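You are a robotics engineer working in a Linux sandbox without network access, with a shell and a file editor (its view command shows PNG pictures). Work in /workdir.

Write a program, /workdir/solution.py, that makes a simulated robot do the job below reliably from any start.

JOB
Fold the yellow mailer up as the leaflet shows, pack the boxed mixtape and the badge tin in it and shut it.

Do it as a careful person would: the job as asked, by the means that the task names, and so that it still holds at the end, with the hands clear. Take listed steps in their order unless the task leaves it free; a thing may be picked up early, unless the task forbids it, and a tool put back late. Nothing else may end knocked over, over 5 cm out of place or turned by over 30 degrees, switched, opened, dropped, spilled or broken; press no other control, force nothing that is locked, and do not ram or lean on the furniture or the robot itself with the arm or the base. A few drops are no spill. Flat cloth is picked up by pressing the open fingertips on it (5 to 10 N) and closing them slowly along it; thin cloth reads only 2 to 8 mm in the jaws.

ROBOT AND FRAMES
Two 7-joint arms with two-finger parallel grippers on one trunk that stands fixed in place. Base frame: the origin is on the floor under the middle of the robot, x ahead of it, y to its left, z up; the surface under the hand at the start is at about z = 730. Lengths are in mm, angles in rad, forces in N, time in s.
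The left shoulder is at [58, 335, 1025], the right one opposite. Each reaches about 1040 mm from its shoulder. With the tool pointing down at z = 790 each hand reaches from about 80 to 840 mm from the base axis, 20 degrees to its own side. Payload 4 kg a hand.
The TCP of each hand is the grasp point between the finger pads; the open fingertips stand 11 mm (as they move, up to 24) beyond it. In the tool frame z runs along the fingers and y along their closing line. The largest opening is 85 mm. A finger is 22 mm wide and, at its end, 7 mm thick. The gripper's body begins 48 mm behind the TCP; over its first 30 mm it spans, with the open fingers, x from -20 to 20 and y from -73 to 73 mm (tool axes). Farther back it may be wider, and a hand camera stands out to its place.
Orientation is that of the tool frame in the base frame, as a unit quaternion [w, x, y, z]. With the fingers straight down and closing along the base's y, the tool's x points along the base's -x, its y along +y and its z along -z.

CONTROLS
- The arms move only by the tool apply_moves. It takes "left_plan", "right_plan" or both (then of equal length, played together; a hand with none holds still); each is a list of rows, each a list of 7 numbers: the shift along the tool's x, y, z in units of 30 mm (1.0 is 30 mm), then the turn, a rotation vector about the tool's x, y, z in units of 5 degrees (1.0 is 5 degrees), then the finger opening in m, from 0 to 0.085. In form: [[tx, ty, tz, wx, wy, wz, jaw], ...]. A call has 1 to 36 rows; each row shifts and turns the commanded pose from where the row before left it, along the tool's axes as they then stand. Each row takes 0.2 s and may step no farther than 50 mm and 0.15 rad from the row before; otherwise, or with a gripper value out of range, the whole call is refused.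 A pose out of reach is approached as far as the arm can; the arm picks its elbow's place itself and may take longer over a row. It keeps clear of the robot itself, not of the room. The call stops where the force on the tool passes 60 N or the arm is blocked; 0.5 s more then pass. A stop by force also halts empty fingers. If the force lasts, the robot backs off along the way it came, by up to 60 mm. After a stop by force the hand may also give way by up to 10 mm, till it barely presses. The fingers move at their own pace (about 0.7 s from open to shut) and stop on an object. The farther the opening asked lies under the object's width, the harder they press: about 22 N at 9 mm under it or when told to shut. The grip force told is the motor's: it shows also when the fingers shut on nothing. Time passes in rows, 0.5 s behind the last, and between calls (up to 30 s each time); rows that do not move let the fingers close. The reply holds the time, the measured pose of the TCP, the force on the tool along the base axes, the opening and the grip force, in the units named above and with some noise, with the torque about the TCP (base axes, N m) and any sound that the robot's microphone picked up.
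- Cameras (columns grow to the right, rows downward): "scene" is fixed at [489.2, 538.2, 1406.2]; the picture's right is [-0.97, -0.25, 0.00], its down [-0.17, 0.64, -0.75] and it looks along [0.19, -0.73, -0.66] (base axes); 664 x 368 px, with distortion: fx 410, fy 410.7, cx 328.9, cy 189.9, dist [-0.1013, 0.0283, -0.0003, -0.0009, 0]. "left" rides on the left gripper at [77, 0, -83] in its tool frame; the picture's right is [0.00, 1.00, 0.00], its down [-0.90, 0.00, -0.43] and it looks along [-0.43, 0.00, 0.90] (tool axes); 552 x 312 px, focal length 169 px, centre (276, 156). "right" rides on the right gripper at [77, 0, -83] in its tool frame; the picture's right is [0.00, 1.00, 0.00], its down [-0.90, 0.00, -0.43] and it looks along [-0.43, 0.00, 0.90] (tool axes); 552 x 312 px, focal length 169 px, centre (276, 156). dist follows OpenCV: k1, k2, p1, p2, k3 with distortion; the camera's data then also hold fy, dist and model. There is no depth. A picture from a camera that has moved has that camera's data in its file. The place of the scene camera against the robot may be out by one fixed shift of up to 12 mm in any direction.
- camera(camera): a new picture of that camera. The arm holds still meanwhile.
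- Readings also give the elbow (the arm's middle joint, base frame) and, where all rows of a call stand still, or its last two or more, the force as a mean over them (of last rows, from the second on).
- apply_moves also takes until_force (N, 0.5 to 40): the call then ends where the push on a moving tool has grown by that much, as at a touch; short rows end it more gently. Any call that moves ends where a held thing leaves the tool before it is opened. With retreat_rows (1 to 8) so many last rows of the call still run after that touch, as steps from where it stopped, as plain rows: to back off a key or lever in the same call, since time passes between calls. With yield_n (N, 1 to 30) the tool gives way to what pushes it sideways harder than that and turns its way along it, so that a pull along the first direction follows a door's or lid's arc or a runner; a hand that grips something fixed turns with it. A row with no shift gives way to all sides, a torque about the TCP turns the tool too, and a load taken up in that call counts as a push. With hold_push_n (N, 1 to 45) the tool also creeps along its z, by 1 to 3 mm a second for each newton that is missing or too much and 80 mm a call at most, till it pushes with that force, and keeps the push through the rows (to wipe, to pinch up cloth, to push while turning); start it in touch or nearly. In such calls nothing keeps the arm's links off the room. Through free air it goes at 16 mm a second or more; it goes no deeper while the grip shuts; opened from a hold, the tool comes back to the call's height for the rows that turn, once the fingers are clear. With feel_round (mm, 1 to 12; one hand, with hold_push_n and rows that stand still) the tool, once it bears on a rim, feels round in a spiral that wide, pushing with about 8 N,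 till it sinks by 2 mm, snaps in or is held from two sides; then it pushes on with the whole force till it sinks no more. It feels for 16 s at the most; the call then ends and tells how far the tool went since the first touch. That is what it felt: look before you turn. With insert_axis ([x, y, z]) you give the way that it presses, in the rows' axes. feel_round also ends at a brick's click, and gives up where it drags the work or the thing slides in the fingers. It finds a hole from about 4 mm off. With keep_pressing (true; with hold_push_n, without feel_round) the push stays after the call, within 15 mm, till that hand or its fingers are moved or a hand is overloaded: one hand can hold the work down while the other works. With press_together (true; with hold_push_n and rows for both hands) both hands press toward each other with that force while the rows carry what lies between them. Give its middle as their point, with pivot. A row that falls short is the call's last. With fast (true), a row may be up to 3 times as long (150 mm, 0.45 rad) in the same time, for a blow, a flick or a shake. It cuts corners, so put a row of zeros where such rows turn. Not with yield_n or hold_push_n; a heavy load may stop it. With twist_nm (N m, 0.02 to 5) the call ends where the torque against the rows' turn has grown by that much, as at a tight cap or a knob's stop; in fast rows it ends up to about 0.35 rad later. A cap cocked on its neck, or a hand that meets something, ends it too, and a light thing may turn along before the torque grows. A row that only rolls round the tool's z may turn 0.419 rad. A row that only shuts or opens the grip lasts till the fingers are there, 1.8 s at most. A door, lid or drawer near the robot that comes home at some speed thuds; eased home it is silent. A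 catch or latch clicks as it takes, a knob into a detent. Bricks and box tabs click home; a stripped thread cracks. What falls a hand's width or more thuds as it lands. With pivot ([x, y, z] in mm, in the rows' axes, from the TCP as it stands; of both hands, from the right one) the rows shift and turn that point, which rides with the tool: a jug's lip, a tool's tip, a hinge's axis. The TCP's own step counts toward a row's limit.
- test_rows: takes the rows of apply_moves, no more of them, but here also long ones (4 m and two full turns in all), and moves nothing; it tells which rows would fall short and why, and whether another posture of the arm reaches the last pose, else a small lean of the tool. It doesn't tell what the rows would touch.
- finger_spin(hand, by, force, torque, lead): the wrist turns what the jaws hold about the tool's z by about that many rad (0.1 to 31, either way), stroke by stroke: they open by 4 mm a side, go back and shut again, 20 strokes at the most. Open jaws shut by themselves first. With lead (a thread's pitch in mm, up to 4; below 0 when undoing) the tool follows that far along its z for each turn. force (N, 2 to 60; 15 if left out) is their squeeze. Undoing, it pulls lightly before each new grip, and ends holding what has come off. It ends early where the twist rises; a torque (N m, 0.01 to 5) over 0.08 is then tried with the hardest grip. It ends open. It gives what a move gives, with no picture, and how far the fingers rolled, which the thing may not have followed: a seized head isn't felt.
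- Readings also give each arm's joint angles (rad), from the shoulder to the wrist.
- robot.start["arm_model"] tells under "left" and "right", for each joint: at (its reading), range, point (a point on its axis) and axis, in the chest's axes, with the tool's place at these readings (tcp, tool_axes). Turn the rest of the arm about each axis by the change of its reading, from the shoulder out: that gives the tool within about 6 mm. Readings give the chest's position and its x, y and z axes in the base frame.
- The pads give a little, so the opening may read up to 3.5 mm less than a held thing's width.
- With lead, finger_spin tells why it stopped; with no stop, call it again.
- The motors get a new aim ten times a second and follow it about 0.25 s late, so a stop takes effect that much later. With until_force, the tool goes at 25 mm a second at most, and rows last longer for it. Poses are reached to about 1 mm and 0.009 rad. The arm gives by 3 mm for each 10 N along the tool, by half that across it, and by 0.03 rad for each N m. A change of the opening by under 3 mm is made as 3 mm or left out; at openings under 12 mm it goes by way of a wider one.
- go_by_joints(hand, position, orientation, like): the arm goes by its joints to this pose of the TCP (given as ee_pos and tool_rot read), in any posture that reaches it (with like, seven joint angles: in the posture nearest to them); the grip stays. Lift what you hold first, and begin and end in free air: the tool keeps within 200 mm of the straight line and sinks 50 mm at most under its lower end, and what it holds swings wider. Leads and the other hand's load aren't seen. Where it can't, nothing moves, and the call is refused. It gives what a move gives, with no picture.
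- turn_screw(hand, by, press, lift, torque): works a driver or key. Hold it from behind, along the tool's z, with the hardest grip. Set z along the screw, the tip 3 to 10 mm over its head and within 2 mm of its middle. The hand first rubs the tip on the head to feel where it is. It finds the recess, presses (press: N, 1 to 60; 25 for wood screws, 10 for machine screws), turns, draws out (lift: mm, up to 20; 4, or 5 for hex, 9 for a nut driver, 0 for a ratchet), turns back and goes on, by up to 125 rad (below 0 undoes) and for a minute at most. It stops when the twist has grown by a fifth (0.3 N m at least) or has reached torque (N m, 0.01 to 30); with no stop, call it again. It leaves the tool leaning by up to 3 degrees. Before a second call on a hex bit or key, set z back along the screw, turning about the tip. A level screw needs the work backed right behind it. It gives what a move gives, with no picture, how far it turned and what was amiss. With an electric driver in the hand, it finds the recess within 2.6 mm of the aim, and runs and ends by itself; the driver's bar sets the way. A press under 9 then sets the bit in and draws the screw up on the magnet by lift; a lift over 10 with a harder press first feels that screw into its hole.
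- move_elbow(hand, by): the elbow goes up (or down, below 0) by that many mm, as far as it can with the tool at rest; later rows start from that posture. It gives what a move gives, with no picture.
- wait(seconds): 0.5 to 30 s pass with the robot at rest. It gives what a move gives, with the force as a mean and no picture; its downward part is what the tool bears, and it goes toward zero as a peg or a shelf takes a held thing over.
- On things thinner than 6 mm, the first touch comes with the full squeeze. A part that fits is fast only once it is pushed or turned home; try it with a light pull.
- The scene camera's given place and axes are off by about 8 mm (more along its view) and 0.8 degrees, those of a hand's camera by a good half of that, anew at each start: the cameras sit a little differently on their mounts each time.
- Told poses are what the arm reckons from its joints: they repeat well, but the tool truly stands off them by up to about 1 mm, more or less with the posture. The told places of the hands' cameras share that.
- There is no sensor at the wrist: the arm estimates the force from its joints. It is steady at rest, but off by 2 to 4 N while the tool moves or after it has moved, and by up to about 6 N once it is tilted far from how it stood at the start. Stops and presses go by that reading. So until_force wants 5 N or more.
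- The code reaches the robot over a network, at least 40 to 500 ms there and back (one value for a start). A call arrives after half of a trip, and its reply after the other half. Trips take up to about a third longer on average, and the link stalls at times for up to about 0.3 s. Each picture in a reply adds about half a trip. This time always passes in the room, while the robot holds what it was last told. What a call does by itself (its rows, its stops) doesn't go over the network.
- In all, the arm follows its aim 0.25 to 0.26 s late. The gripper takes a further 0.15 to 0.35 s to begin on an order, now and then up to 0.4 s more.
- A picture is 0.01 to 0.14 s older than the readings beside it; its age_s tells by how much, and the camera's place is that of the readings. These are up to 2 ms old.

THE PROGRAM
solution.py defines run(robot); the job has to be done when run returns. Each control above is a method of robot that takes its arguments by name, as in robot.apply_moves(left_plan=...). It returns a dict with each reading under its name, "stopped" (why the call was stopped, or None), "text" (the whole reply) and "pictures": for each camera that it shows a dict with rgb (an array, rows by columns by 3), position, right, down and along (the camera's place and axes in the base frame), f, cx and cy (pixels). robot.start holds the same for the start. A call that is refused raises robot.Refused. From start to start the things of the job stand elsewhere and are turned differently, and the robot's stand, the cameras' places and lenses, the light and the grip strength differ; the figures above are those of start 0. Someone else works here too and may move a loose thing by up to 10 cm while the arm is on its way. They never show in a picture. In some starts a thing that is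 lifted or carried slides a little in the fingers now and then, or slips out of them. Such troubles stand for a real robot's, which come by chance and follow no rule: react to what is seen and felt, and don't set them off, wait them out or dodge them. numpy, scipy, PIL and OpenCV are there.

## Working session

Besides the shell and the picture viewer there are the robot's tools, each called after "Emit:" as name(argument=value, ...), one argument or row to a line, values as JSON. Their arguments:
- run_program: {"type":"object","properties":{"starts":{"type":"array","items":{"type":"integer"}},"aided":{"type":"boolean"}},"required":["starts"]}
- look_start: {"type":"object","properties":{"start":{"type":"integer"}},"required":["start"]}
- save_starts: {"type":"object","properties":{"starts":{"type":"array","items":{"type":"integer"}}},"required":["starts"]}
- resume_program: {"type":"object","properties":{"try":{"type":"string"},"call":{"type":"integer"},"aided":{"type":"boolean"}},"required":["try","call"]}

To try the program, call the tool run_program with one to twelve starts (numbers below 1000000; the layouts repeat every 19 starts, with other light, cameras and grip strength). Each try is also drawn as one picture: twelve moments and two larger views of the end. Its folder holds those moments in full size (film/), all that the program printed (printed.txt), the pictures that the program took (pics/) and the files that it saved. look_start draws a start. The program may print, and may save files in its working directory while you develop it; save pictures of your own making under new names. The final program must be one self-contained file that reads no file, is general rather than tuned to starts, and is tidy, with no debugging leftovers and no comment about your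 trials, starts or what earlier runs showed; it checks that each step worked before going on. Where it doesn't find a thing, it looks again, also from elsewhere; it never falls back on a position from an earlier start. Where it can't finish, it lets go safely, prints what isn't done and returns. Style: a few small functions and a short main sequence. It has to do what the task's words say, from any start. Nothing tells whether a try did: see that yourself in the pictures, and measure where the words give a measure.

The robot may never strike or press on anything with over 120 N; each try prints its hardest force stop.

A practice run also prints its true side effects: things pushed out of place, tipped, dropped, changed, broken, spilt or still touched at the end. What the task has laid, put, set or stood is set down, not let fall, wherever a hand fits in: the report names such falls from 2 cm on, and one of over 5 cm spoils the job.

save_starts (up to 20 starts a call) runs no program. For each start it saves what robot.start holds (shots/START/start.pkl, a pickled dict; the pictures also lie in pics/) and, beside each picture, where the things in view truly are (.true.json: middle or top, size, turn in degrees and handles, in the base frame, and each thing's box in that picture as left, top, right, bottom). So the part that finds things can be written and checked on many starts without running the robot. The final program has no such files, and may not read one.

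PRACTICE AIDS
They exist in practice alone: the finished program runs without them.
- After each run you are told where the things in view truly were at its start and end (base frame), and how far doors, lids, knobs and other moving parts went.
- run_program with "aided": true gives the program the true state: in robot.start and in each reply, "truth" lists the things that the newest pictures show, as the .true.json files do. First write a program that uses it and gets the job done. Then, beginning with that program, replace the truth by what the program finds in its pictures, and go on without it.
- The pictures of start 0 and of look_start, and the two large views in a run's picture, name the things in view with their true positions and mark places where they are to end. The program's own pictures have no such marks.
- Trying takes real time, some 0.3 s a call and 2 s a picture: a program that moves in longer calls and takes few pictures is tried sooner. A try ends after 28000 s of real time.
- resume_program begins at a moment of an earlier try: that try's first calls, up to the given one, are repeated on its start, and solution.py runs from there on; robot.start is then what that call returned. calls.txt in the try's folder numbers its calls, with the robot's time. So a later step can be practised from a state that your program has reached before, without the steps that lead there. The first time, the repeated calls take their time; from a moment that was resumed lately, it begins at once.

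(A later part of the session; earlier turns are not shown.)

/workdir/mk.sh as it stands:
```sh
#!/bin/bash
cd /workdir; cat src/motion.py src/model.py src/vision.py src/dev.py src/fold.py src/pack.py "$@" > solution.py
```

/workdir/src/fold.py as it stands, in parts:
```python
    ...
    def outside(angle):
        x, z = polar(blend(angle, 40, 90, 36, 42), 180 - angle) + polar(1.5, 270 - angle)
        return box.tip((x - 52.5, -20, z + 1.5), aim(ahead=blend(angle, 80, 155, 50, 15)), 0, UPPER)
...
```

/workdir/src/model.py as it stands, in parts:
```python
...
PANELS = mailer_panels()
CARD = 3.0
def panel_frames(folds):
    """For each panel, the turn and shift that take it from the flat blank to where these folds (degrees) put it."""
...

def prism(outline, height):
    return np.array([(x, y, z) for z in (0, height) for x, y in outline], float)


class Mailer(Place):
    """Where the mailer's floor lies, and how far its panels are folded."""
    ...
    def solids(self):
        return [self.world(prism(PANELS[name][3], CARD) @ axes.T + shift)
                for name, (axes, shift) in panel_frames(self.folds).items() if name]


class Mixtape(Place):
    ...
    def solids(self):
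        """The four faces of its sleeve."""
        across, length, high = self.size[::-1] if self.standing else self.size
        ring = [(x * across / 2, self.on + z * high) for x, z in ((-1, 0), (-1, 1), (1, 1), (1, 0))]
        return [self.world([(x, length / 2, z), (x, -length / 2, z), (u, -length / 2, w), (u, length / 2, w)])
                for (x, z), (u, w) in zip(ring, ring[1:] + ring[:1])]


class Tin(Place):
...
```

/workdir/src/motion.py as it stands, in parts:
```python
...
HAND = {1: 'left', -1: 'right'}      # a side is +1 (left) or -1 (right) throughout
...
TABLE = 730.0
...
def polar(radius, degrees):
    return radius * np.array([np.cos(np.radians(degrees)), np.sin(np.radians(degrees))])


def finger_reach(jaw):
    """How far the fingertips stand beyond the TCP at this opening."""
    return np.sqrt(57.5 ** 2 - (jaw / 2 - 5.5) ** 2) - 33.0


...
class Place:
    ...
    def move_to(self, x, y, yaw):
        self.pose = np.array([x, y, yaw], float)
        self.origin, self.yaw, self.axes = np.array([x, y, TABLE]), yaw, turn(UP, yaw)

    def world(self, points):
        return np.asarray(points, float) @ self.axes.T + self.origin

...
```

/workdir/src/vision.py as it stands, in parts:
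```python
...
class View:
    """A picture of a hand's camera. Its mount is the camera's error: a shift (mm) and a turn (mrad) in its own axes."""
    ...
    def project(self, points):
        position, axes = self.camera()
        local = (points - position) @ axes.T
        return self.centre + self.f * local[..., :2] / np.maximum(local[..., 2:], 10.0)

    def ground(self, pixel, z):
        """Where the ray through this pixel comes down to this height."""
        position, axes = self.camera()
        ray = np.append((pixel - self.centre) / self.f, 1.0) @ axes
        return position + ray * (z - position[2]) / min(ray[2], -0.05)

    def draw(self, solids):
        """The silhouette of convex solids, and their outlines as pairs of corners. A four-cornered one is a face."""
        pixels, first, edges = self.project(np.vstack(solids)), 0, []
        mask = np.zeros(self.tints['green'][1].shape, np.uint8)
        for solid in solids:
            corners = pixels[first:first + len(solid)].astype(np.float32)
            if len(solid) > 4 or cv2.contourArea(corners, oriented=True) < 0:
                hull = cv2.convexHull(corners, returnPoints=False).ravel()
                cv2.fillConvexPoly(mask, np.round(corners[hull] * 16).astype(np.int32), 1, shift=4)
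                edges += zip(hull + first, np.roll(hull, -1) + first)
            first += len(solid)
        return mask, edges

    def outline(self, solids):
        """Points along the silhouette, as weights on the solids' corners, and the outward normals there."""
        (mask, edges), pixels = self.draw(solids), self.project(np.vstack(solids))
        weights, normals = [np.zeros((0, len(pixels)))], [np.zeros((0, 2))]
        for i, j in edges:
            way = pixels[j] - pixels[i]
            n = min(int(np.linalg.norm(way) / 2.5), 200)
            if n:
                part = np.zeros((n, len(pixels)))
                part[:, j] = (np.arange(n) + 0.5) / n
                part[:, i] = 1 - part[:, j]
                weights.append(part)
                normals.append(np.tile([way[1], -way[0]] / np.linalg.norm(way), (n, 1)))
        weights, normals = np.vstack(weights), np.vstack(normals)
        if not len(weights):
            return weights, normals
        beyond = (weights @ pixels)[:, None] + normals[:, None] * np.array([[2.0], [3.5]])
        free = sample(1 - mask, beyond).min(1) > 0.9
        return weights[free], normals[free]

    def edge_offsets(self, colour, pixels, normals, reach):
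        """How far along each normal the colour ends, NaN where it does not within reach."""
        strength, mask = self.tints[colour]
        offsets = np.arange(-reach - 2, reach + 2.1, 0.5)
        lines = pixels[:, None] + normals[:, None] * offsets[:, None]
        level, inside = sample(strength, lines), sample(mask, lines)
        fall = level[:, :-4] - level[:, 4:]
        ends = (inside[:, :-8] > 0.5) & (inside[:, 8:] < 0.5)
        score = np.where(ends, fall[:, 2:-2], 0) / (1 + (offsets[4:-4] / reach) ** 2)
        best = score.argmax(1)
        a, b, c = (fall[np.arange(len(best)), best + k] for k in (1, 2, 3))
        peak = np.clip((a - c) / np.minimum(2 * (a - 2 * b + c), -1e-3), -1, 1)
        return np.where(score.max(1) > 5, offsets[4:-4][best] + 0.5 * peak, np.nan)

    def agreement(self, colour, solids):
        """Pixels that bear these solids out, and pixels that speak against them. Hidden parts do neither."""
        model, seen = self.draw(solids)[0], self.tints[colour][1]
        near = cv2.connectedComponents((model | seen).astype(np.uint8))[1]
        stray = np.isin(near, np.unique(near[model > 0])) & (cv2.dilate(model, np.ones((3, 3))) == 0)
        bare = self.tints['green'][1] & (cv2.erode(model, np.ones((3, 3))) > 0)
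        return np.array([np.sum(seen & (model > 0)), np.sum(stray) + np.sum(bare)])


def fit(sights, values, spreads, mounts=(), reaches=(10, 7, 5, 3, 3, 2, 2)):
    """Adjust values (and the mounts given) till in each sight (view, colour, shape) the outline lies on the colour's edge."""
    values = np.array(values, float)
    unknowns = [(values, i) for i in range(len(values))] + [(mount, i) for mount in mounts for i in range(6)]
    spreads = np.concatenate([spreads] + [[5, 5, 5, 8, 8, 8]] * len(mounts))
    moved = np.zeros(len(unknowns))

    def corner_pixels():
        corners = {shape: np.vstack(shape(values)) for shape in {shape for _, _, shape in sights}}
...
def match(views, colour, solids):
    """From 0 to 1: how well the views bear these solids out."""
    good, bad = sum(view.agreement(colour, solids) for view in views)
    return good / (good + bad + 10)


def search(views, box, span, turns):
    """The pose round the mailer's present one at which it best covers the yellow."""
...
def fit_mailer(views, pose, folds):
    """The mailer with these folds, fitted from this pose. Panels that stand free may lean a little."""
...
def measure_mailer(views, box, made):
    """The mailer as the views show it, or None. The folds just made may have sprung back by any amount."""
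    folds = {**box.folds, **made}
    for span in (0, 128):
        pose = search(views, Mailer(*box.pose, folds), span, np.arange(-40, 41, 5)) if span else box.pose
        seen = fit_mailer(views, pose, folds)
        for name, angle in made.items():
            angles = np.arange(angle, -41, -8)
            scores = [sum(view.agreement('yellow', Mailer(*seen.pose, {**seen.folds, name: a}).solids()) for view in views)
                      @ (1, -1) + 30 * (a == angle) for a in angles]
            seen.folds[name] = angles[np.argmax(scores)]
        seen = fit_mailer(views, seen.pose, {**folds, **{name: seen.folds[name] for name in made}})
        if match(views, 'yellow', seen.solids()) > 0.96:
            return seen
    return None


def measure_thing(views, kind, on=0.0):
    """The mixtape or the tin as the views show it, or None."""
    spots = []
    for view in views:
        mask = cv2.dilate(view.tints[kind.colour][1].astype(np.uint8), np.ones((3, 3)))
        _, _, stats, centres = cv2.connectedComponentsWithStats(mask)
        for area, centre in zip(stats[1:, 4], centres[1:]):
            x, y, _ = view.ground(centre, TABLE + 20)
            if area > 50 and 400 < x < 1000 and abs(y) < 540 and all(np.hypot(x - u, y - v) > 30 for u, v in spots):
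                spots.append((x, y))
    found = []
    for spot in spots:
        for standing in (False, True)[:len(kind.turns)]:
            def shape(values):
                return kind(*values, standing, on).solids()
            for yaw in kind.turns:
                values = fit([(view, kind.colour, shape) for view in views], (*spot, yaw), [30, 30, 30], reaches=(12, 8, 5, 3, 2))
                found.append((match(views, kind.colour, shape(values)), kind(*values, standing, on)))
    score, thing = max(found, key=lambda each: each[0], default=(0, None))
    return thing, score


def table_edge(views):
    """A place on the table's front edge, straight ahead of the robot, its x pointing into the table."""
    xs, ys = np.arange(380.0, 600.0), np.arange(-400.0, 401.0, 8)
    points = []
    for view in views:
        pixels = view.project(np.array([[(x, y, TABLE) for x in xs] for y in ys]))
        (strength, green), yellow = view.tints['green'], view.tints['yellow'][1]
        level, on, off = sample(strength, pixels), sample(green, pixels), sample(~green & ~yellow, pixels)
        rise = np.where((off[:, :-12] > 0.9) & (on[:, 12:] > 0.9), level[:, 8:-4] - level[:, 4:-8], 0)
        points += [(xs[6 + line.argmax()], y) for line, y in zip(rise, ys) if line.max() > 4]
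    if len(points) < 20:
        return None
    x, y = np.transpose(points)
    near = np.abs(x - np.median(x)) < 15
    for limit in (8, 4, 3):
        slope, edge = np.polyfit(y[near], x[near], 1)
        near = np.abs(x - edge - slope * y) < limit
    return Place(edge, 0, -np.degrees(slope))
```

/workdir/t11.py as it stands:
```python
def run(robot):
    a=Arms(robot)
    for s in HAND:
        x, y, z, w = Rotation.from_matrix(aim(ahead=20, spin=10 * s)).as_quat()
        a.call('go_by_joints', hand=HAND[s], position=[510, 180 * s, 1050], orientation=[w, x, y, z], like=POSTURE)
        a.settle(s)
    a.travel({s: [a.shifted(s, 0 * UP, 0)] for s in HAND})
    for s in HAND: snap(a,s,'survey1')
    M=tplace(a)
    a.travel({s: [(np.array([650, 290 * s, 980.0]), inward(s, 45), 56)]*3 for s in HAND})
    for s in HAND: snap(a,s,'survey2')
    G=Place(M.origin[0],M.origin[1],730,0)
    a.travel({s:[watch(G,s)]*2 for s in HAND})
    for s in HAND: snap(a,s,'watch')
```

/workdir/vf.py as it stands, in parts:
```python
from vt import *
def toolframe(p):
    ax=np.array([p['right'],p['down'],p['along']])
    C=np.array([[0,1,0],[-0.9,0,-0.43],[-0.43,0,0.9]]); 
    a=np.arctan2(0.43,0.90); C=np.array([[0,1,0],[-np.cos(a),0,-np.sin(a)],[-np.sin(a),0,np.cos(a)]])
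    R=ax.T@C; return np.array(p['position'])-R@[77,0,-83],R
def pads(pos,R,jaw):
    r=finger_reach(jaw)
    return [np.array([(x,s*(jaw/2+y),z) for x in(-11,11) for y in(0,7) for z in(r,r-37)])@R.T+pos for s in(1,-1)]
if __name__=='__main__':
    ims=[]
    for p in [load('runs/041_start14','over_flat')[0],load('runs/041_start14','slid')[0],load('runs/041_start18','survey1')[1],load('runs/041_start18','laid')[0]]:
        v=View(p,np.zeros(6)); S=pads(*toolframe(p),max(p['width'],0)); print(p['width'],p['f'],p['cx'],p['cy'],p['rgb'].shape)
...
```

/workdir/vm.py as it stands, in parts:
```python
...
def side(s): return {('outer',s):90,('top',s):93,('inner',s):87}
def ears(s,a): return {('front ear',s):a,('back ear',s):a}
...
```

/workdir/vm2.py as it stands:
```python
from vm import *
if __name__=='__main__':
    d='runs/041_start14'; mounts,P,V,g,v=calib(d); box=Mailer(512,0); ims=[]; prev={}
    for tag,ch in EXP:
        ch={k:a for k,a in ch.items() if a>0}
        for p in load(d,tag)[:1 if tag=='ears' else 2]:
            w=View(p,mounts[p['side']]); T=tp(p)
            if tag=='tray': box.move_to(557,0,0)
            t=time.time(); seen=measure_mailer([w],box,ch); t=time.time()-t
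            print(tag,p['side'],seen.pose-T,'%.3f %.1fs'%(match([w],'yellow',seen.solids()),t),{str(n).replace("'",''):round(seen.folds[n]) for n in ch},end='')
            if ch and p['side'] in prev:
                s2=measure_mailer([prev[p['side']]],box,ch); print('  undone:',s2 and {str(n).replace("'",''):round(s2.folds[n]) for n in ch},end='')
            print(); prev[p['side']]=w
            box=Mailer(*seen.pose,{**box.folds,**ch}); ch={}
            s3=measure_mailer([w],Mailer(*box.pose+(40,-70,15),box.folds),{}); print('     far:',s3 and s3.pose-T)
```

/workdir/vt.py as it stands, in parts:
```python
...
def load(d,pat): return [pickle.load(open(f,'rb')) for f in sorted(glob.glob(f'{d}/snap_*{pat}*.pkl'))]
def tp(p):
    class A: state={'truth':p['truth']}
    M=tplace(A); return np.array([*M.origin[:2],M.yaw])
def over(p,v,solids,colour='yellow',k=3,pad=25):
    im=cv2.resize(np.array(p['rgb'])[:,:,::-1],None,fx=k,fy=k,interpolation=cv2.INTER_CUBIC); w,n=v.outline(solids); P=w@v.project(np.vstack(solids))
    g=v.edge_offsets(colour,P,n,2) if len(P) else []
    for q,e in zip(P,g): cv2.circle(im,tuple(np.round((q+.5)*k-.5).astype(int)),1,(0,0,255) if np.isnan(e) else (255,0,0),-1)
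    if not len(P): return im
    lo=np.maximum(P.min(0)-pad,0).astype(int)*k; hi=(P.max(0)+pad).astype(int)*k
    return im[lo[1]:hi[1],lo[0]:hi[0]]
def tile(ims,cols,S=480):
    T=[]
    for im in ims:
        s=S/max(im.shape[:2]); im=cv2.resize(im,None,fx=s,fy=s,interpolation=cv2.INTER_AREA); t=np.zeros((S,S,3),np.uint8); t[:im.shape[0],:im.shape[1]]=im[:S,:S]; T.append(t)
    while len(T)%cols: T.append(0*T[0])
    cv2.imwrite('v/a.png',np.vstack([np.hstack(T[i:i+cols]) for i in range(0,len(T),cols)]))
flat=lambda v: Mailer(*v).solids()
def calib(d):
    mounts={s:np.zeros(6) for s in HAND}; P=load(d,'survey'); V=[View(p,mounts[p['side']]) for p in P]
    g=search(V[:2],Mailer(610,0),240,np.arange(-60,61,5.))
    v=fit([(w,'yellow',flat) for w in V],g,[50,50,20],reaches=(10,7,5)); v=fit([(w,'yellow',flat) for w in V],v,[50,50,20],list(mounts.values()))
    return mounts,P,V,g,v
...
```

```bash
cd /workdir && cat > vo.py <<'E'
from vt import *
def tt(P,name):
    for p in P:
        for t in p['truth']:
            if name in t['name']: return np.array([*t['centre'][:2],(t['yaw']+180)%180-90])
def test(P,mounts,kind,tag,on=0):
    V=[View(p,mounts[p['side']]) for p in P]; t=time.time(); th,sc=measure_thing(V,kind,on); t=time.time()-t; T=tt(P,kind.name)
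    e=(th.pose-T) if th and T is not None else None
    return f"{tag} {kind.name[:3]} {'' if not th else 'S' if th.standing else 'L'} {sc:.2f} {np.round(e[:2 if kind is Tin else 3],1) if e is not None else (th and th.pose,T)} {t:.1f}s"
if __name__=='__main__':
  for d in sorted(glob.glob('runs/042_*')):
    mounts,P,V,g,v=calib(d)
    print(d[9:],test(P,mounts,Mixtape,''),test(P,mounts,Tin,''),'|',test(P[2:3],mounts,Mixtape,''),test(P[3:4],mounts,Tin,''))
  for d in ['runs/040_start1','runs/040_start2','runs/040_start9','runs/041_start14','runs/041_start18']:
    mounts,P,V,g,v=calib(d)
    print(d[9:],*[test([p],mounts,Mixtape if p['side']>0 and 'tin' not in p['tag'] else Tin,p['tag'],3*(p['tag'] in('tin in','packed'))) for t in('over_','laid','r_packed','tin_in') for p in load(d,t)],sep='\n   ')
E
python3 vo.py
```

```text
start20  mix S 0.67 [ 14.4  -6.2 -14.7] 0.5s  bad L 0.89 [1.7 1.4] 0.0s |  mix L 0.85 [ 21.6 -11.  -11. ] 0.1s  bad  0.00 (None, array([ 657., -257.,  -11.])) 0.0s
start22  mix S 1.00 [ 2.5 -2.5 -0.2] 0.2s  bad L 0.92 [2.4 0.7] 0.0s |  mix S 0.98 [ 2.4 -2.3  0.2] 0.1s  bad L 0.37 [-22.9 -10.6] 0.0s
start24  mix S 0.99 [-0.3 -2.8 -0. ] 0.4s  bad L 0.89 [1.  4.5] 0.0s |  mix S 0.97 [ 4.8 -1.3 -5.4] 0.1s  bad  0.00 (None, array([ 773., -296.,  -23.])) 0.0s
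start25  mix S 0.56 [ 22.4   6.6 -26.3] 0.4s  bad L 0.98 [ 3.8 -0.6] 0.0s |  mix L 0.58 [  7.6 -22.2  -0.8] 0.1s  bad L 0.98 [ 3.9 -0.8] 0.0s
start26  mix S 0.99 [-1.1 -1.4 -0.2] 0.6s  bad L 0.92 [-0.6  5.4] 0.1s |  mix S 0.98 [-0.2 -0.9  2. ] 0.1s  bad L 0.98 [-0.6  5.6] 0.0s
start27  mix S 0.99 [ 1.  -4.  -1.3] 0.7s  bad L 0.95 [1.1 3.5] 0.0s |  mix S 0.48 [-3.4 33.6 59.2] 0.1s  bad L 0.98 [1.3 3.5] 0.0s
start29  mix S 1.00 [ 2.4 -2.1 -0.3] 0.6s  bad L 0.92 [-0.6  0.9] 0.0s |  mix S 0.54 [ 25.5 -40.6  -1.3] 0.1s  bad L 0.96 [-0.6  0.9] 0.0s
start30  mix S 1.00 [ 1.4 -0.6 -1. ] 0.6s  bad L 0.90 [2.2 1.9] 0.0s |  mix S 0.57 [ 19.9 -39.3  -1.9] 0.1s  bad L 0.96 [1.5 1.1] 0.0s
start31  mix S 0.66 [19.4  1.9 17.1] 0.7s  bad L 0.83 [-0.1  2.7] 0.0s |  mix S 0.98 [ 1.4 -0.3  0.5] 0.1s  bad  0.00 (None, array([ 786., -362.,  -23.])) 0.0s
start32  mix S 1.00 [-0.1 -1.4 -0.4] 0.6s  bad L 0.90 [1.9 4.1] 0.0s |  mix S 0.58 [  5.5 -42.1  -0.3] 0.1s  bad L 0.14 [-39.3  -7.1] 0.0s
start35  mix S 0.99 [ 1.3 -0.4  0.2] 0.6s  bad L 0.93 [2.8 1. ] 0.0s |  mix S 0.99 [ 1.3 -0.1  0.1] 0.1s  bad L 0.57 [-16.7  -3.5] 0.0s
start36  mix S 0.97 [ 0.2 -1.2 -0.9] 0.6s  bad L 0.90 [2.5 3.3] 0.0s |  mix S 0.63 [  1.4 -38.   -0.5] 0.1s  bad L 0.98 [2.4 3.2] 0.0s
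start1
   over tape mix S 0.71 [12.8  6.5  6.1] 0.1s
   laid mix L 1.00 [ 1.4  1.2 -0.3] 0.1s
start2
   over tape mix S 0.65 [ 9.5 -1.9 -6.4] 0.1s
   laid mix L 1.00 [-0.8 -2.4  0.3] 0.1s
start9
   over tape mix S 0.99 [ 1.  -1.4 -0.1] 0.1s
   laid mix L 1.00 [ 0.7 -1.9  0.5] 0.1s
start14
   over tape mix S 0.99 [-2.3 -4.9  0.4] 0.1s
   over flat mix L 1.00 [-0.5 -1.4  0. ] 0.1s
   over flat bad L 0.91 [1.2 2.8] 0.0s
   laid mix L 1.00 [-0.7 -1.7  0.1] 0.1s
   packed bad L 0.96 [-0.1  2.1] 0.0s
   tin in bad L 0.73 [ 0.2 -6.9] 0.0s
   tin in bad L 0.95 [ 1.  -0.2] 0.0s
start18
   over tape mix S 0.98 [1.6 1.1 0. ] 0.1s
   laid mix L 1.00 [2.5 0.4 0.1] 0.1s
```

```bash
cd /workdir && cat > vz.py <<'E'
from vm import *
from vo import tt
d='runs/041_start14'; mounts,P,V,g,v=calib(d); ims=[]
def crop(p,w,solids,c,r,col,k=8):
    im=cv2.resize(np.array(p['rgb'])[:,:,::-1],None,fx=k,fy=k,interpolation=cv2.INTER_CUBIC); wt,n=w.outline(solids); Q=wt@w.project(np.vstack(solids))
    for q in Q: cv2.circle(im,tuple(np.round((q+.5)*k-.5).astype(int)),2,(0,0,255),-1)
    u=(w.project(np.array(c,float))*k).astype(int); return im[max(u[1]-r*k,0):u[1]+r*k,max(u[0]-r*k,0):u[0]+r*k]
for tag,i,f in (('straight',0,dict(front=90,back=87)),('swapped',0,dict(front=90,back=88)),('tape_in',0,dict(front=89.5,back=89)),('shut',0,dict(front=89,back=91,lid=90,tuck=89))):
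    p=load(d,tag)[i]; w=View(p,mounts[p['side']]); T=tp(p); f={**f,**ears(1,90),**ears(-1,90)}
    if tag in('tape_in','shut'): f.update({**side(1),**side(-1)})
    if tag=='shut': f.update({('wing',1):90,('wing',-1):90})
    M=Mailer(*T,f); ims.append(crop(p,w,M.solids(),M.world((-50,p['side']*70,45)),30,'yellow'))
    ims.append(crop(p,w,M.solids(),M.world((54,p['side']*40,190 if tag!='shut' else 50)),40,'yellow'))
for d in ('runs/042_start26','runs/042_start27','runs/042_start36','runs/042_start20'):
    mounts,P,V,g,v=calib(d); t=Tin(*tt(P,'tin')); ims.append(crop(P[3],V[3],t.solids(),t.world((0,0,10)),24,'blue'))
tile(ims,4,380)
E
python3 vz.py
```

```text
(no output)
```

View /workdir/v/a.png

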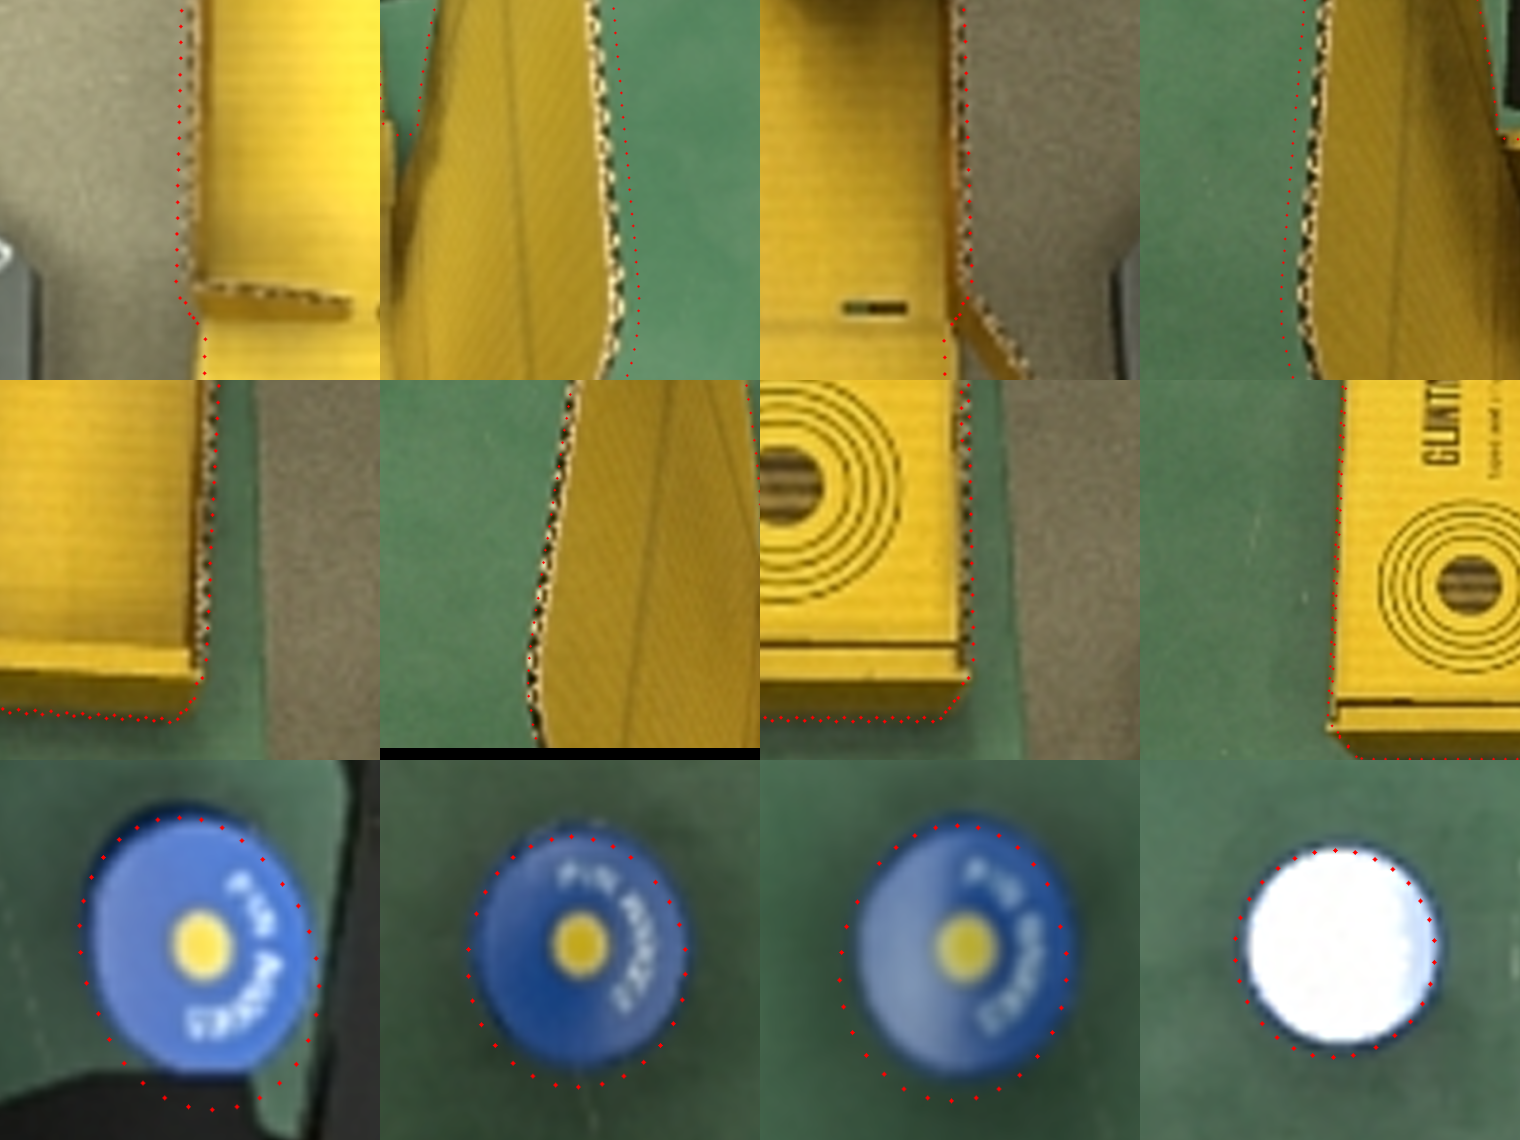

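```bash
cd /workdir && python3 - <<'E'
s=open('src/model.py').read()
a=s.index('def prism')
s=s[:a]+'''def block(outline, low, high):
    """The faces of a prism, top and bottom first, each with its corners running anticlockwise from outside."""
    outline = list(outline)[::1 if cv2.contourArea(np.float32(outline), oriented=True) > 0 else -1]
    faces = [[(*p, high) for p in outline], [(*p, low) for p in outline[::-1]]]
    faces += [[(*p, low), (*q, low), (*q, high), (*p, high)] for p, q in zip(outline, outline[1:] + outline[:1])]
    return [np.array(face, float) for face in faces]


def rectangle(x, y):
    return [(x / 2, -y / 2), (x / 2, y / 2), (-x / 2, y / 2), (-x / 2, -y / 2)]


class Mailer(Place):
    """Where the mailer's floor lies, and how far its panels are folded."""
    cards = {name: block(panel[3], 0, CARD)[:2] for name, panel in PANELS.items()}      # cut edges are not yellow

    def __init__(self, x, y, yaw=0.0, folds=()):
        super().__init__(x, y, yaw)
        self.folds = dict(folds)

    def faces(self):
        return [self.world(face @ axes.T + shift)
                for name, (axes, shift) in panel_frames(self.folds).items() for face in self.cards.get(name, ())]


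class Mixtape(Place):
    """Its length lies along y. It stands on a long edge or lies flat, on the table or on something this high."""
    name, colour, side, size = 'mixtape', 'pink', 1, (69.0, 109.0, 17.0)
    postures = [(yaw, standing) for yaw in range(-90, 90, 10) for standing in (False, True)]

    def __init__(self, x, y, yaw=0.0, standing=False, on=0.0):
        super().__init__(x, y, (yaw + 90) % 180 - 90)
        self.standing, self.on = standing, on

    def faces(self):
        across, length, high = self.size[::-1] if self.standing else self.size
        return [self.world(face) for face in block(rectangle(across, length), self.on, self.on + high)[::2]]


class Tin(Place):
    name, colour, side, size, postures = 'badge tin', 'blue', -1, (50.0, 50.0, 21.0), [(0, False)]

    def __init__(self, x, y, yaw=0.0, standing=False, on=0.0):
        super().__init__(x, y)
        self.standing, self.on = False, on

    def faces(self):
        rim = [polar(self.size[0] / 2, a) for a in range(0, 360, 24)]
        return [self.world(face) for face in block(rim, self.on, self.on + self.size[2])]


def finger_pads(position, axes, jaw):
    pad = block(rectangle(22, 7), finger_reach(jaw) - 33, finger_reach(jaw))
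    return [position + (face + (0, s * (jaw / 2 + 3.5), 0)) @ axes.T for s in HAND for face in pad]
'''
open('src/model.py','w').write(s)

s=open('src/vision.py').read()
a=s.index('    def draw('); b=s.index('    def edge_offsets')
s=s[:a]+'''    def draw(self, faces):
        """The silhouette of the faces that look toward the camera, and their edges as pairs of corners."""
        pixels, first, edges = self.project(np.vstack(faces)).astype(np.float32), 0, []
        mask = np.zeros(self.tints['green'][1].shape, np.uint8)
        for face in faces:
            ring = np.arange(first, first + len(face))
            if cv2.contourArea(pixels[ring], oriented=True) < 0:
                cv2.fillConvexPoly(mask, np.round(pixels[ring] * 16).astype(np.int32), 1, shift=4)
                edges += zip(ring, np.roll(ring, 1))
            first += len(face)
        return mask, edges

'''+s[s.index('    def outline('):]
s=s.replace('solids','faces').replace('solid','face')
a=s.index('    def agreement('); b=s.index('def fit(')
s=s[:a]+'''    def agreement(self, colour, faces):
        """Counts of pixels: that bear these faces out, that speak against them, and where they may be hidden."""
        model, seen = self.draw(faces)[0], self.tints[colour][1]
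        near = cv2.connectedComponents((model | seen).astype(np.uint8))[1]
        stray = np.isin(near, np.unique(near[model > 0])) & (cv2.dilate(model, np.ones((3, 3))) == 0)
        missing, bare = ~seen & (cv2.erode(model, np.ones((3, 3))) > 0), self.tints['green'][1]
        return np.array([np.sum(seen & (model > 0)), np.sum(stray | missing & bare), np.sum(missing & ~bare)])


'''+s[b:]
s=s.replace("good, bad = sum(","good, bad, _ = sum(").replace("@ (1, -1) + 30","@ (1, -1, -0.5) + 30")
a=s.index('def measure_thing'); b=s.index('def table_edge')
s=s[:a]+'''def measure_thing(views, kind, on=0.0):
    """The mixtape or the tin as the views show it, or None."""
    guesses = []
    for view in views:
        mask = cv2.dilate(view.tints[kind.colour][1].astype(np.uint8), np.ones((3, 3)))
        for blob in cv2.findContours(mask, cv2.RETR_EXTERNAL, cv2.CHAIN_APPROX_SIMPLE)[0]:
            x, y, wide, high = cv2.boundingRect(blob)
            centre = np.array([x + wide / 2, y + high / 2]) - 0.5
            spot = view.ground(centre, TABLE + 10)
            if cv2.contourArea(blob) > 50 and 400 < spot[0] < 1000 and abs(spot[1]) < 540:
                for yaw, standing in kind.postures:
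                    thing = kind(*spot[:2], yaw, standing, on)
                    for _ in range(2):
                        pixels = view.project(np.vstack(thing.faces()))
                        off = spot - view.ground((pixels.min(0) + pixels.max(0)) / 2, TABLE + 10)
                        thing.move_to(*thing.pose + off)
                    guesses.append(thing)

    def score(thing):
        return match(views, kind.colour, thing.faces())

    def fitted(thing):
        def shape(values):
            return kind(*values, thing.standing, on).faces()
        return kind(*fit([(view, kind.colour, shape) for view in views], thing.pose, [10, 10, 10], reaches=(6, 4, 3, 2, 2)),
                    thing.standing, on)
    best = max(map(fitted, sorted(guesses, key=score)[-5:]), key=score, default=None)
    return best, best and score(best)


'''+s[b:]
open('src/vision.py','w').write(s)
import re
for f in ('vt.py','vm2.py','vm.py'):
    t=open(f).read().replace('.solids()','.faces()'); open(f,'w').write(t)
t=open('vt.py').read()
a=t.index('def calib'); b=t.index("if __name__")
t=t[:a]+'''def toolframe(p):
    ax=np.array([p['right'],p['down'],p['along']]); a=np.arctan2(0.43,0.90); C=np.array([[0,1,0],[-np.cos(a),0,-np.sin(a)],[-np.sin(a),0,np.cos(a)]])
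    R=ax.T@C; return np.array(p['position'])-R@[77,0,-83],R
def calib(d):
    mounts={s:np.zeros(6) for s in HAND}; P=load(d,'survey'); V=[View(p,mounts[p['side']]) for p in P]
    F=[(View(p,mounts[p['side']]),'black',lambda v,S=finger_pads(*toolframe(p),p['width']): S) for p in P+load(d,'over_flat') if p['width']>40]
    if F: fit(F,[],[],list(mounts.values()),reaches=(12,8,5))
    g=search(V[:2],Mailer(610,0),240,np.arange(-60,61,5.)); Y=[(w,'yellow',flat) for w in V]
    v=fit(Y,g,[50,50,20],reaches=(10,7,5)); v=fit(Y+F,v,[50,50,20],list(mounts.values()),reaches=(7,5,3,3,2,2))
    return mounts,P,V,g,v
'''
open('vt.py','w').write(t)
E
./mk.sh t11.py; cat > vk.py <<'E'
from vt import *
E=[];E0=[];MM=[]
for d in sorted(glob.glob('runs/042_*')):
    mounts,P,V,g,v=calib(d); T=tp(P[0]); E0.append(v-T); MM+=list(mounts.values())
    E.append(np.concatenate([fit([(View(p,mounts[p['side']]),'yellow',flat)],T+(2,2,1),[50,50,20])-T for p in load(d,'watch')]))
print(np.mean(E0,0),np.std(E0,0),np.mean(E,0),np.std(E,0),np.abs(E).max(0)); print(np.mean(MM,0),np.std(MM,0))
E
python3 vk.py; python3 vm2.py | grep -v far; python3 vo.py
```

```text
[0.69 0.88 0.03] [0.66 1.07 0.17] [ 0.31  1.    0.19  0.43 -0.13 -0.16] [0.49 0.89 0.22 0.6  0.84 0.17] [1.24 2.87 0.57 1.22 1.74 0.51]
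[-1.07 -1.87  5.32 -3.09 -1.57  0.44] [2.37 3.04 4.13 4.13 6.09 5.8 ]
slid 1 [1.33 0.33 0.36] 0.998 0.1s {}
slid -1 [ 1.14  0.62 -0.13] 0.999 0.1s {}
back 1 [ 0.8  -0.42  0.18] 0.990 0.1s {'back': 89}  undone: {'back': -2}Traceback (most recent call last):
  File "/workdir/vm2.py", line 10, in <module>
    print(tag,p['side'],seen.pose-T,'%.3f %.1fs'%(match([w],'yellow',seen.faces()),t),{str(n).replace("'",''):round(seen.folds[n]) for n in ch},end='')
                        ^^^^^^^^^
AttributeError: 'NoneType' object has no attribute 'pose'
Traceback (most recent call last):
  File "/workdir/vo.py", line 13, in <module>
    print(d[9:],test(P,mounts,Mixtape,''),test(P,mounts,Tin,''),'|',test(P[2:3],mounts,Mixtape,''),test(P[3:4],mounts,Tin,''))
                                                                                                   ~~~~^^^^^^^^^^^^^^^^^^^^^^
  File "/workdir/vo.py", line 9, in test
    return f"{tag} {kind.name[:3]} {'' if not th else 'S' if th.standing else 'L'} {sc:.2f} {np.round(e[:2 if kind is Tin else 3],1) if e is not None else (th and th.pose,T)} {t:.1f}s"
                                                                                   ^^^^^^^^
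TypeError: unsupported format string passed to NoneType.__format__
```

```bash
cd /workdir && python3 - <<'E'
import pickle,numpy as np
from scipy.spatial.transform import Rotation as R
np.set_printoptions(precision=3,suppress=True,linewidth=170)
for s in (0,1,2,5,9):
    st=pickle.load(open(f'shots/{s}/start.pkl','rb'))
    for h in('left','right'):
        w,x,y,z=st[h+'_tool_rot']; A=R.from_quat([x,y,z,w]).as_matrix(); p=st['pictures'][h]
        print(s,h,(p['position']-np.array(st[h+'_ee_pos']))@A,p['right']@A,p['along']@A,p['f'])
E
```

```text
0 left [ 77.5     0.008 -81.4  ] [-0.  1. -0.] [-0.429  0.     0.903] 168.8
0 right [ 76.602   0.747 -82.6  ] [-0.001  1.    -0.002] [-0.429  0.001  0.903] 168.8
1 left [ 76.999   0.554 -81.5  ] [ 0.     1.    -0.001] [-0.431  0.001  0.902] 168.8
1 right [ 76.    0.  -82.1] [ 0.001  1.    -0.001] [-0.431  0.001  0.902] 168.8
2 left [ 77.299  -0.409 -81.5  ] [0.001 1.    0.   ] [-0.428 -0.     0.904] 168.8
2 right [ 77.    0.7 -82.4] [-0.     1.     0.001] [-0.429 -0.001  0.903] 168.8
5 left [ 76.899  -0.554 -81.3  ] [ 0.002  1.    -0.001] [-0.43   0.002  0.903] 168.8
5 right [ 77.535   0.    -82.655] [ 0.001  1.    -0.001] [-0.429  0.001  0.903] 168.8
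9 left [ 77.2  -0.2 -81.7] [ 0.001  1.    -0.001] [-0.431  0.001  0.902] 168.8
9 right [ 77.5   0.4 -82.4] [ 0.001  1.    -0.001] [-0.431  0.001  0.902] 168.8
```

```bash
cd /workdir && cat > vq.py <<'E'
from vt import *
def resid(w,faces,col):
    wt,n=w.outline(faces); P=wt@w.project(np.vstack(faces)); return w.edge_offsets(col,P,n,2)
D=sorted(glob.glob('runs/042_*'))[:8]; data=[]
for d in D:
    mounts,P,V,g,v=calib(d); Q=P+load(d,'watch'); data.append((mounts,Q,[View(p,mounts[p['side']]) for p in Q],v,tp(P[0])))
for fs,cy in ((1,0),(1.005,0),(1.01,0),(1.015,0),(0.995,0),(1,.5),(1,-.5)):
    R=[];MM=[];E=[]
    for mounts,Q,W,v,T in data:
        for w in W: w.f=168.8*fs; w.centre=np.array([275.5,155.5+cy])
        for _ in range(2): v=fit([(w,'yellow',flat) for w in W],v,[50,50,20],list(mounts.values()),reaches=(3,2,2))
        R.append([ (np.nanmean(r),np.nanmedian(np.abs(r))) for r in (resid(w,flat(v),'yellow') for w in W)]); MM+=[m.copy() for m in mounts.values()]; E.append(v-T)
    R=np.array(R); print(fs,cy,'mean',R[...,0].mean(0),'mad %.3f'%R[...,1].mean(),np.mean(MM,0),np.mean(E,0),np.std(E,0))
E
python3 vq.py
```

```text
1 0 mean [0.23 0.26 0.25 0.14 0.01 0.01] mad 0.353 [-0.97 -3.36  4.63  0.73 -2.89 -3.4 ] [ 0.01  1.29 -0.11] [0.65 1.08 0.33]
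1.005 0 mean [0.25 0.25 0.22 0.13 0.03 0.02] mad 0.354 [-0.94 -3.33  2.77  0.42 -2.95 -2.94] [-0.18  1.24 -0.08] [0.73 1.31 0.39]
1.01 0 mean [0.26 0.24 0.19 0.11 0.05 0.03] mad 0.357 [-0.83 -3.18  0.92 -0.1  -2.85 -2.27] [-0.41  1.16 -0.04] [0.75 1.39 0.39]
1.015 0 mean [0.27 0.23 0.17 0.09 0.08 0.04] mad 0.370 [-0.73 -3.01 -0.91 -0.72 -2.77 -1.72] [-0.63  1.11 -0.01] [0.75 1.46 0.38]
0.995 0 mean [ 0.21  0.26  0.27  0.15 -0.02 -0.01] mad 0.353 [-1.   -3.96  6.38  2.07 -2.88 -3.72] [ 0.21  1.34 -0.14] [0.73 1.29 0.4 ]
1 0.5 mean [0.21 0.25 0.23 0.15 0.02 0.01] mad 0.340 [-1.   -3.37  4.28  3.21 -2.96 -3.39] [ 0.07  1.3  -0.12] [0.71 1.3  0.39]
1 -0.5 mean [ 0.24  0.29  0.24  0.13 -0.01 -0.  ] mad 0.362 [-0.94 -4.    4.85 -0.53 -2.82 -3.46] [-0.01  1.34 -0.12] [0.75 1.33 0.42]
```

```bash
cd /workdir && cat > vq2.py <<'E'
from vt import *
import solution as S
def resid(w,faces,col):
    wt,n=w.outline(faces); P=wt@w.project(np.vstack(faces)); return w.edge_offsets(col,P,n,2)
D=sorted(glob.glob('runs/042_*')); eo=View.edge_offsets; cards=dict(Mailer.cards)
for b,sx,sy,dx in ((0,1,1,0),(.3,1,1,0),(.6,1,1,0),(.3,1.005,1.005,0),(.6,1.005,1.005,0),(.6,1.005,1,0),(.6,1,1.005,0)):
    View.edge_offsets=lambda s,c,*a: eo(s,c,*a)-(b if c=='yellow' else 0)
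    Mailer.cards={k:[f*(sx,sy,1) for f in v] for k,v in cards.items()}
    R=[];MM=[];E=[];E0=[]
    for d in D:
        mounts,P,V,g,v=calib(d); T=tp(P[0]); W=[View(p,mounts[p['side']]) for p in load(d,'watch')]
        U=[fit([(w,'yellow',flat)],T+(2,2,1),[50,50,20]) for w in W]; E.append(np.concatenate([u-T for u in U])); E0.append(v-T)
        R.append([ (np.nanmean(r),np.nanmedian(np.abs(r))) for r in [resid(w,flat(v),'yellow') for w in V]+[resid(w,flat(u),'yellow') for w,u in zip(W,U)]]); MM+=[m.copy() for m in mounts.values()]
    R=np.array(R); print(b,sx,sy,'res',R[...,0].mean(0),'mad %.3f'%R[...,1].mean(),'mount',np.mean(MM,0),'\n     err',np.mean(E,0),np.std(E,0))
E
python3 vq2.py
```

```text
0 1 1 res [ 0.23  0.23  0.18  0.12 -0.15 -0.07] mad 0.347 mount [-1.07 -1.87  5.32 -3.09 -1.57  0.44] 
     err [ 0.31  1.    0.19  0.43 -0.13 -0.16] [0.49 0.89 0.22 0.6  0.84 0.17]
0.3 1 1 res [ 0.11  0.09  0.08 -0.01 -0.14 -0.14] mad 0.261 mount [-1.18 -1.86  3.53 -2.36 -1.89  0.62] 
     err [ 0.3   0.79  0.18  0.49 -0.1  -0.11] [0.54 0.68 0.19 0.71 0.63 0.16]
0.6 1 1 res [-0.02 -0.04 -0.05 -0.11 -0.19 -0.18] mad 0.301 mount [-1.16 -1.3   1.93 -2.81 -1.69  0.48] 
     err [ 0.4   0.69  0.19  0.45 -0.02 -0.09] [0.65 0.59 0.23 0.65 0.49 0.19]
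0.3 1.005 1.005 res [ 0.05  0.05  0.03 -0.04 -0.18 -0.15] mad 0.264 mount [-1.14 -1.24  1.98 -2.83 -1.59  0.33] 
     err [ 0.3   0.75  0.13  0.35  0.06 -0.08] [0.48 0.59 0.2  0.68 0.52 0.18]
0.6 1.005 1.005 res [-0.08 -0.07 -0.08 -0.12 -0.2  -0.16] mad 0.292 mount [-1.15 -0.7   0.15 -3.19 -1.56  0.67] 
     err [ 0.27  0.5   0.16  0.22  0.02 -0.02] [0.56 0.66 0.21 0.65 0.48 0.18]
0.6 1.005 1 res [-0.09 -0.09 -0.14 -0.19 -0.28 -0.24] mad 0.363 mount [-1.22 -1.45  1.56 -2.77 -1.91  0.25] 
     err [ 0.67  0.5   0.13  0.74  0.21 -0.04] [0.79 0.49 0.19 0.88 0.52 0.17]
0.6 1 1.005 res [-0.06 -0.06 -0.04 -0.1  -0.18 -0.15] mad 0.245 mount [-1.21 -0.46  1.06 -3.92 -1.64  0.67] 
     err [ 0.26  0.68  0.19  0.22 -0.16 -0.09] [0.58 0.62 0.23 0.62 0.48 0.2 ]
```

```bash
cd /workdir && python3 - <<'E'
s=open('src/vision.py').read()
s=s.replace("""        return np.where(score.max(1) > 5, offsets[4:-4][best] + 0.5 * peak, np.nan)""",
"""        bleed = 0.0 if colour == 'black' else 0.4      # a bright colour looks a little larger than it is
        return np.where(score.max(1) > 5, offsets[4:-4][best] + 0.5 * peak - bleed, np.nan)""")
s=s.replace("return best, best and score(best)","return best, score(best) if best else 0")
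open('src/vision.py','w').write(s)
E
./mk.sh t11.py; cat > vm3.py <<'E'
from vm import *
d='runs/041_start14'; mounts,P,V,g,v=calib(d); ims=[]
for tag,f in (('front',dict(front=90,back=84)),('straight',{'front':90,'back':87,**ears(-1,88)})):
    p=load(d,tag)[0]; w=View(p,mounts[p['side']]); M=fit_mailer([w],tp(p),f); print(M.pose-tp(p),M.folds,w.agreement('yellow',M.faces()))
    im=np.array(p['rgb'])[:,:,::-1].copy(); m=w.draw(M.faces())[0]>0; y=w.tints['yellow'][1]; im[m&~y]=(255,0,0); im[y&~m]=(0,0,255)
    ims+=[cv2.resize(im[:230,170:400],None,fx=3,fy=3,interpolation=0),over(p,w,M.faces())]
tile(ims,2,600)
E
python3 vm3.py; python3 vo.py
```

```text
[ 1.16  0.28 -0.57] {'front': 90, 'back': np.float64(84.56499700157514), 'lid': np.float64(0.6288618821131168), 'tuck': np.float64(0.6840479957207679), ('wing', 1): np.float64(0.1718976515302365), ('wing', -1): np.float64(-0.39084585714858716)} [14711   474  1611]
[ 1.61 -0.22 -0.41] {'front': 90, 'back': np.float64(87.66978936524976), ('front ear', -1): 88, ('back ear', -1): 88, 'lid': np.float64(0.19366733135466493), 'tuck': np.float64(0.41060915879970944), ('wing', 1): np.float64(0.8294324186522056), ('wing', -1): np.float64(0.23828272155336166)} [12395   226  1679]
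start20  mix S 1.00 [-2.1  0.6  2.3] 0.6s  bad L 0.88 [1.8 0.9] 0.1s |  mix S 0.99 [-2.3  0.6  2.1] 0.1s  bad  0.00 (None, array([ 657., -257.,  -11.])) 0.0s
start22  mix S 1.00 [ 1.6 -1.6 -2.1] 0.6s  bad L 0.91 [ 1.7 -0.7] 0.2s |  mix S 0.98 [ 1.5 -1.2  0.4] 0.1s  bad L 0.96 [ 1.6 -0.5] 0.0s
start24  mix S 0.99 [-1.7 -2.5 -1. ] 0.6s  bad L 0.88 [-0.1  3.7] 0.1s |  mix S 0.98 [-1.6 -2.9 -1.2] 0.1s  bad  0.00 (None, array([ 773., -296.,  -23.])) 0.0s
start25  mix S 1.00 [-1.7 -0.2 -0.4] 0.6s  bad L 0.96 [-1.  -0.1] 0.2s |  mix S 0.72 [ 12.8 -11.3  10.6] 0.1s  bad L 0.98 [-1.  -0.4] 0.0s
start26  mix S 0.99 [-1.2 -0.6 -1.2] 0.6s  bad L 0.94 [ 0.5 -0.4] 0.1s |  mix S 0.98 [-1.3 -0.3  0.2] 0.1s  bad L 0.97 [-2.2  4.4] 0.0s
start27  mix S 1.00 [-0.6 -3.1 -1.4] 0.7s  bad L 0.93 [0.1 2.7] 0.2s |  mix S 0.50 [-11.2  26.4  -1.3] 0.1s  bad L 0.98 [0.2 2.4] 0.0s
start29  mix S 1.00 [ 2.  -1.4 -1.7] 0.6s  bad L 0.91 [-1.2 -0.3] 0.2s |  mix S 0.63 [ 17.4 -27.8   0.4] 0.1s  bad L 0.97 [-1.3 -0.7] 0.0s
start30  mix S 1.00 [-0.  -0.3 -1.1] 0.6s  bad L 0.89 [1.3 0.8] 0.1s |  mix S 0.68 [ 12.3 -25.5  -0.9] 0.1s  bad L 0.95 [0.5 0.2] 0.0s
start31  mix S 0.99 [ 0.6 -0.  -0.1] 0.6s  bad L 0.82 [-0.6  3.5] 0.1s |  mix S 0.98 [0.4 0.4 0. ] 0.1s  bad  0.00 (None, array([ 786., -362.,  -23.])) 0.0s
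start32  mix S 1.00 [-0.9 -1.2 -1.2] 0.6s  bad L 0.89 [2.  3.4] 0.2s |  mix S 0.88 [  1.3 -10.4   6.9] 0.1s  bad L 0.36 [-18.9  -4.2] 0.0s
start35  mix S 0.99 [-1.   0.9  0.7] 0.6s  bad L 0.93 [ 4.2 -0.6] 0.2s |  mix S 0.99 [-1.3  0.9 -0. ] 0.1s  bad L 0.97 [ 4.4 -0.5] 0.0s
start36  mix S 0.98 [-0.7 -2.4 -2. ] 0.6s  bad L 0.88 [0.6 2.2] 0.2s |  mix S 0.66 [ -0.7 -23.2  -0.2] 0.1s  bad L 0.98 [0.5 2.2] 0.0s
start1
   over tape mix S 0.99 [0.5 2.8 0.6] 0.1s
   laid mix L 1.00 [ 1.   2.2 -0.1] 0.1s
start2
   over tape mix S 1.00 [ 0.5 -2.6  0.4] 0.1s
   laid mix L 1.00 [-0.1 -2.2  0.4] 0.1s
start9
   over tape mix S 0.99 [-0.  -0.8 -0.7] 0.1s
   laid mix L 1.00 [-0.4 -1.8  0.6] 0.1s
start14
   over tape mix S 0.99 [-0.5  0.8  1. ] 0.1s
   over flat mix L 1.00 [-1.1  0.1  0.1] 0.1s
   over flat bad L 0.93 [-0.6  1.3] 0.0s
   laid mix L 1.00 [-0.5 -0.2  1.1] 0.1s
   packed bad L 0.96 [12.   1.2] 0.0s
   tin in bad  0.00 (None, array([559., -54.,   1.])) 0.0s
   tin in bad L 0.95 [-0.5 -1.5] 0.0s
start18
   over tape mix S 0.98 [ 5.9 -5.9  0.2] 0.1s
   laid mix L 1.00 [1.1 0.7 0.2] 0.1s
```

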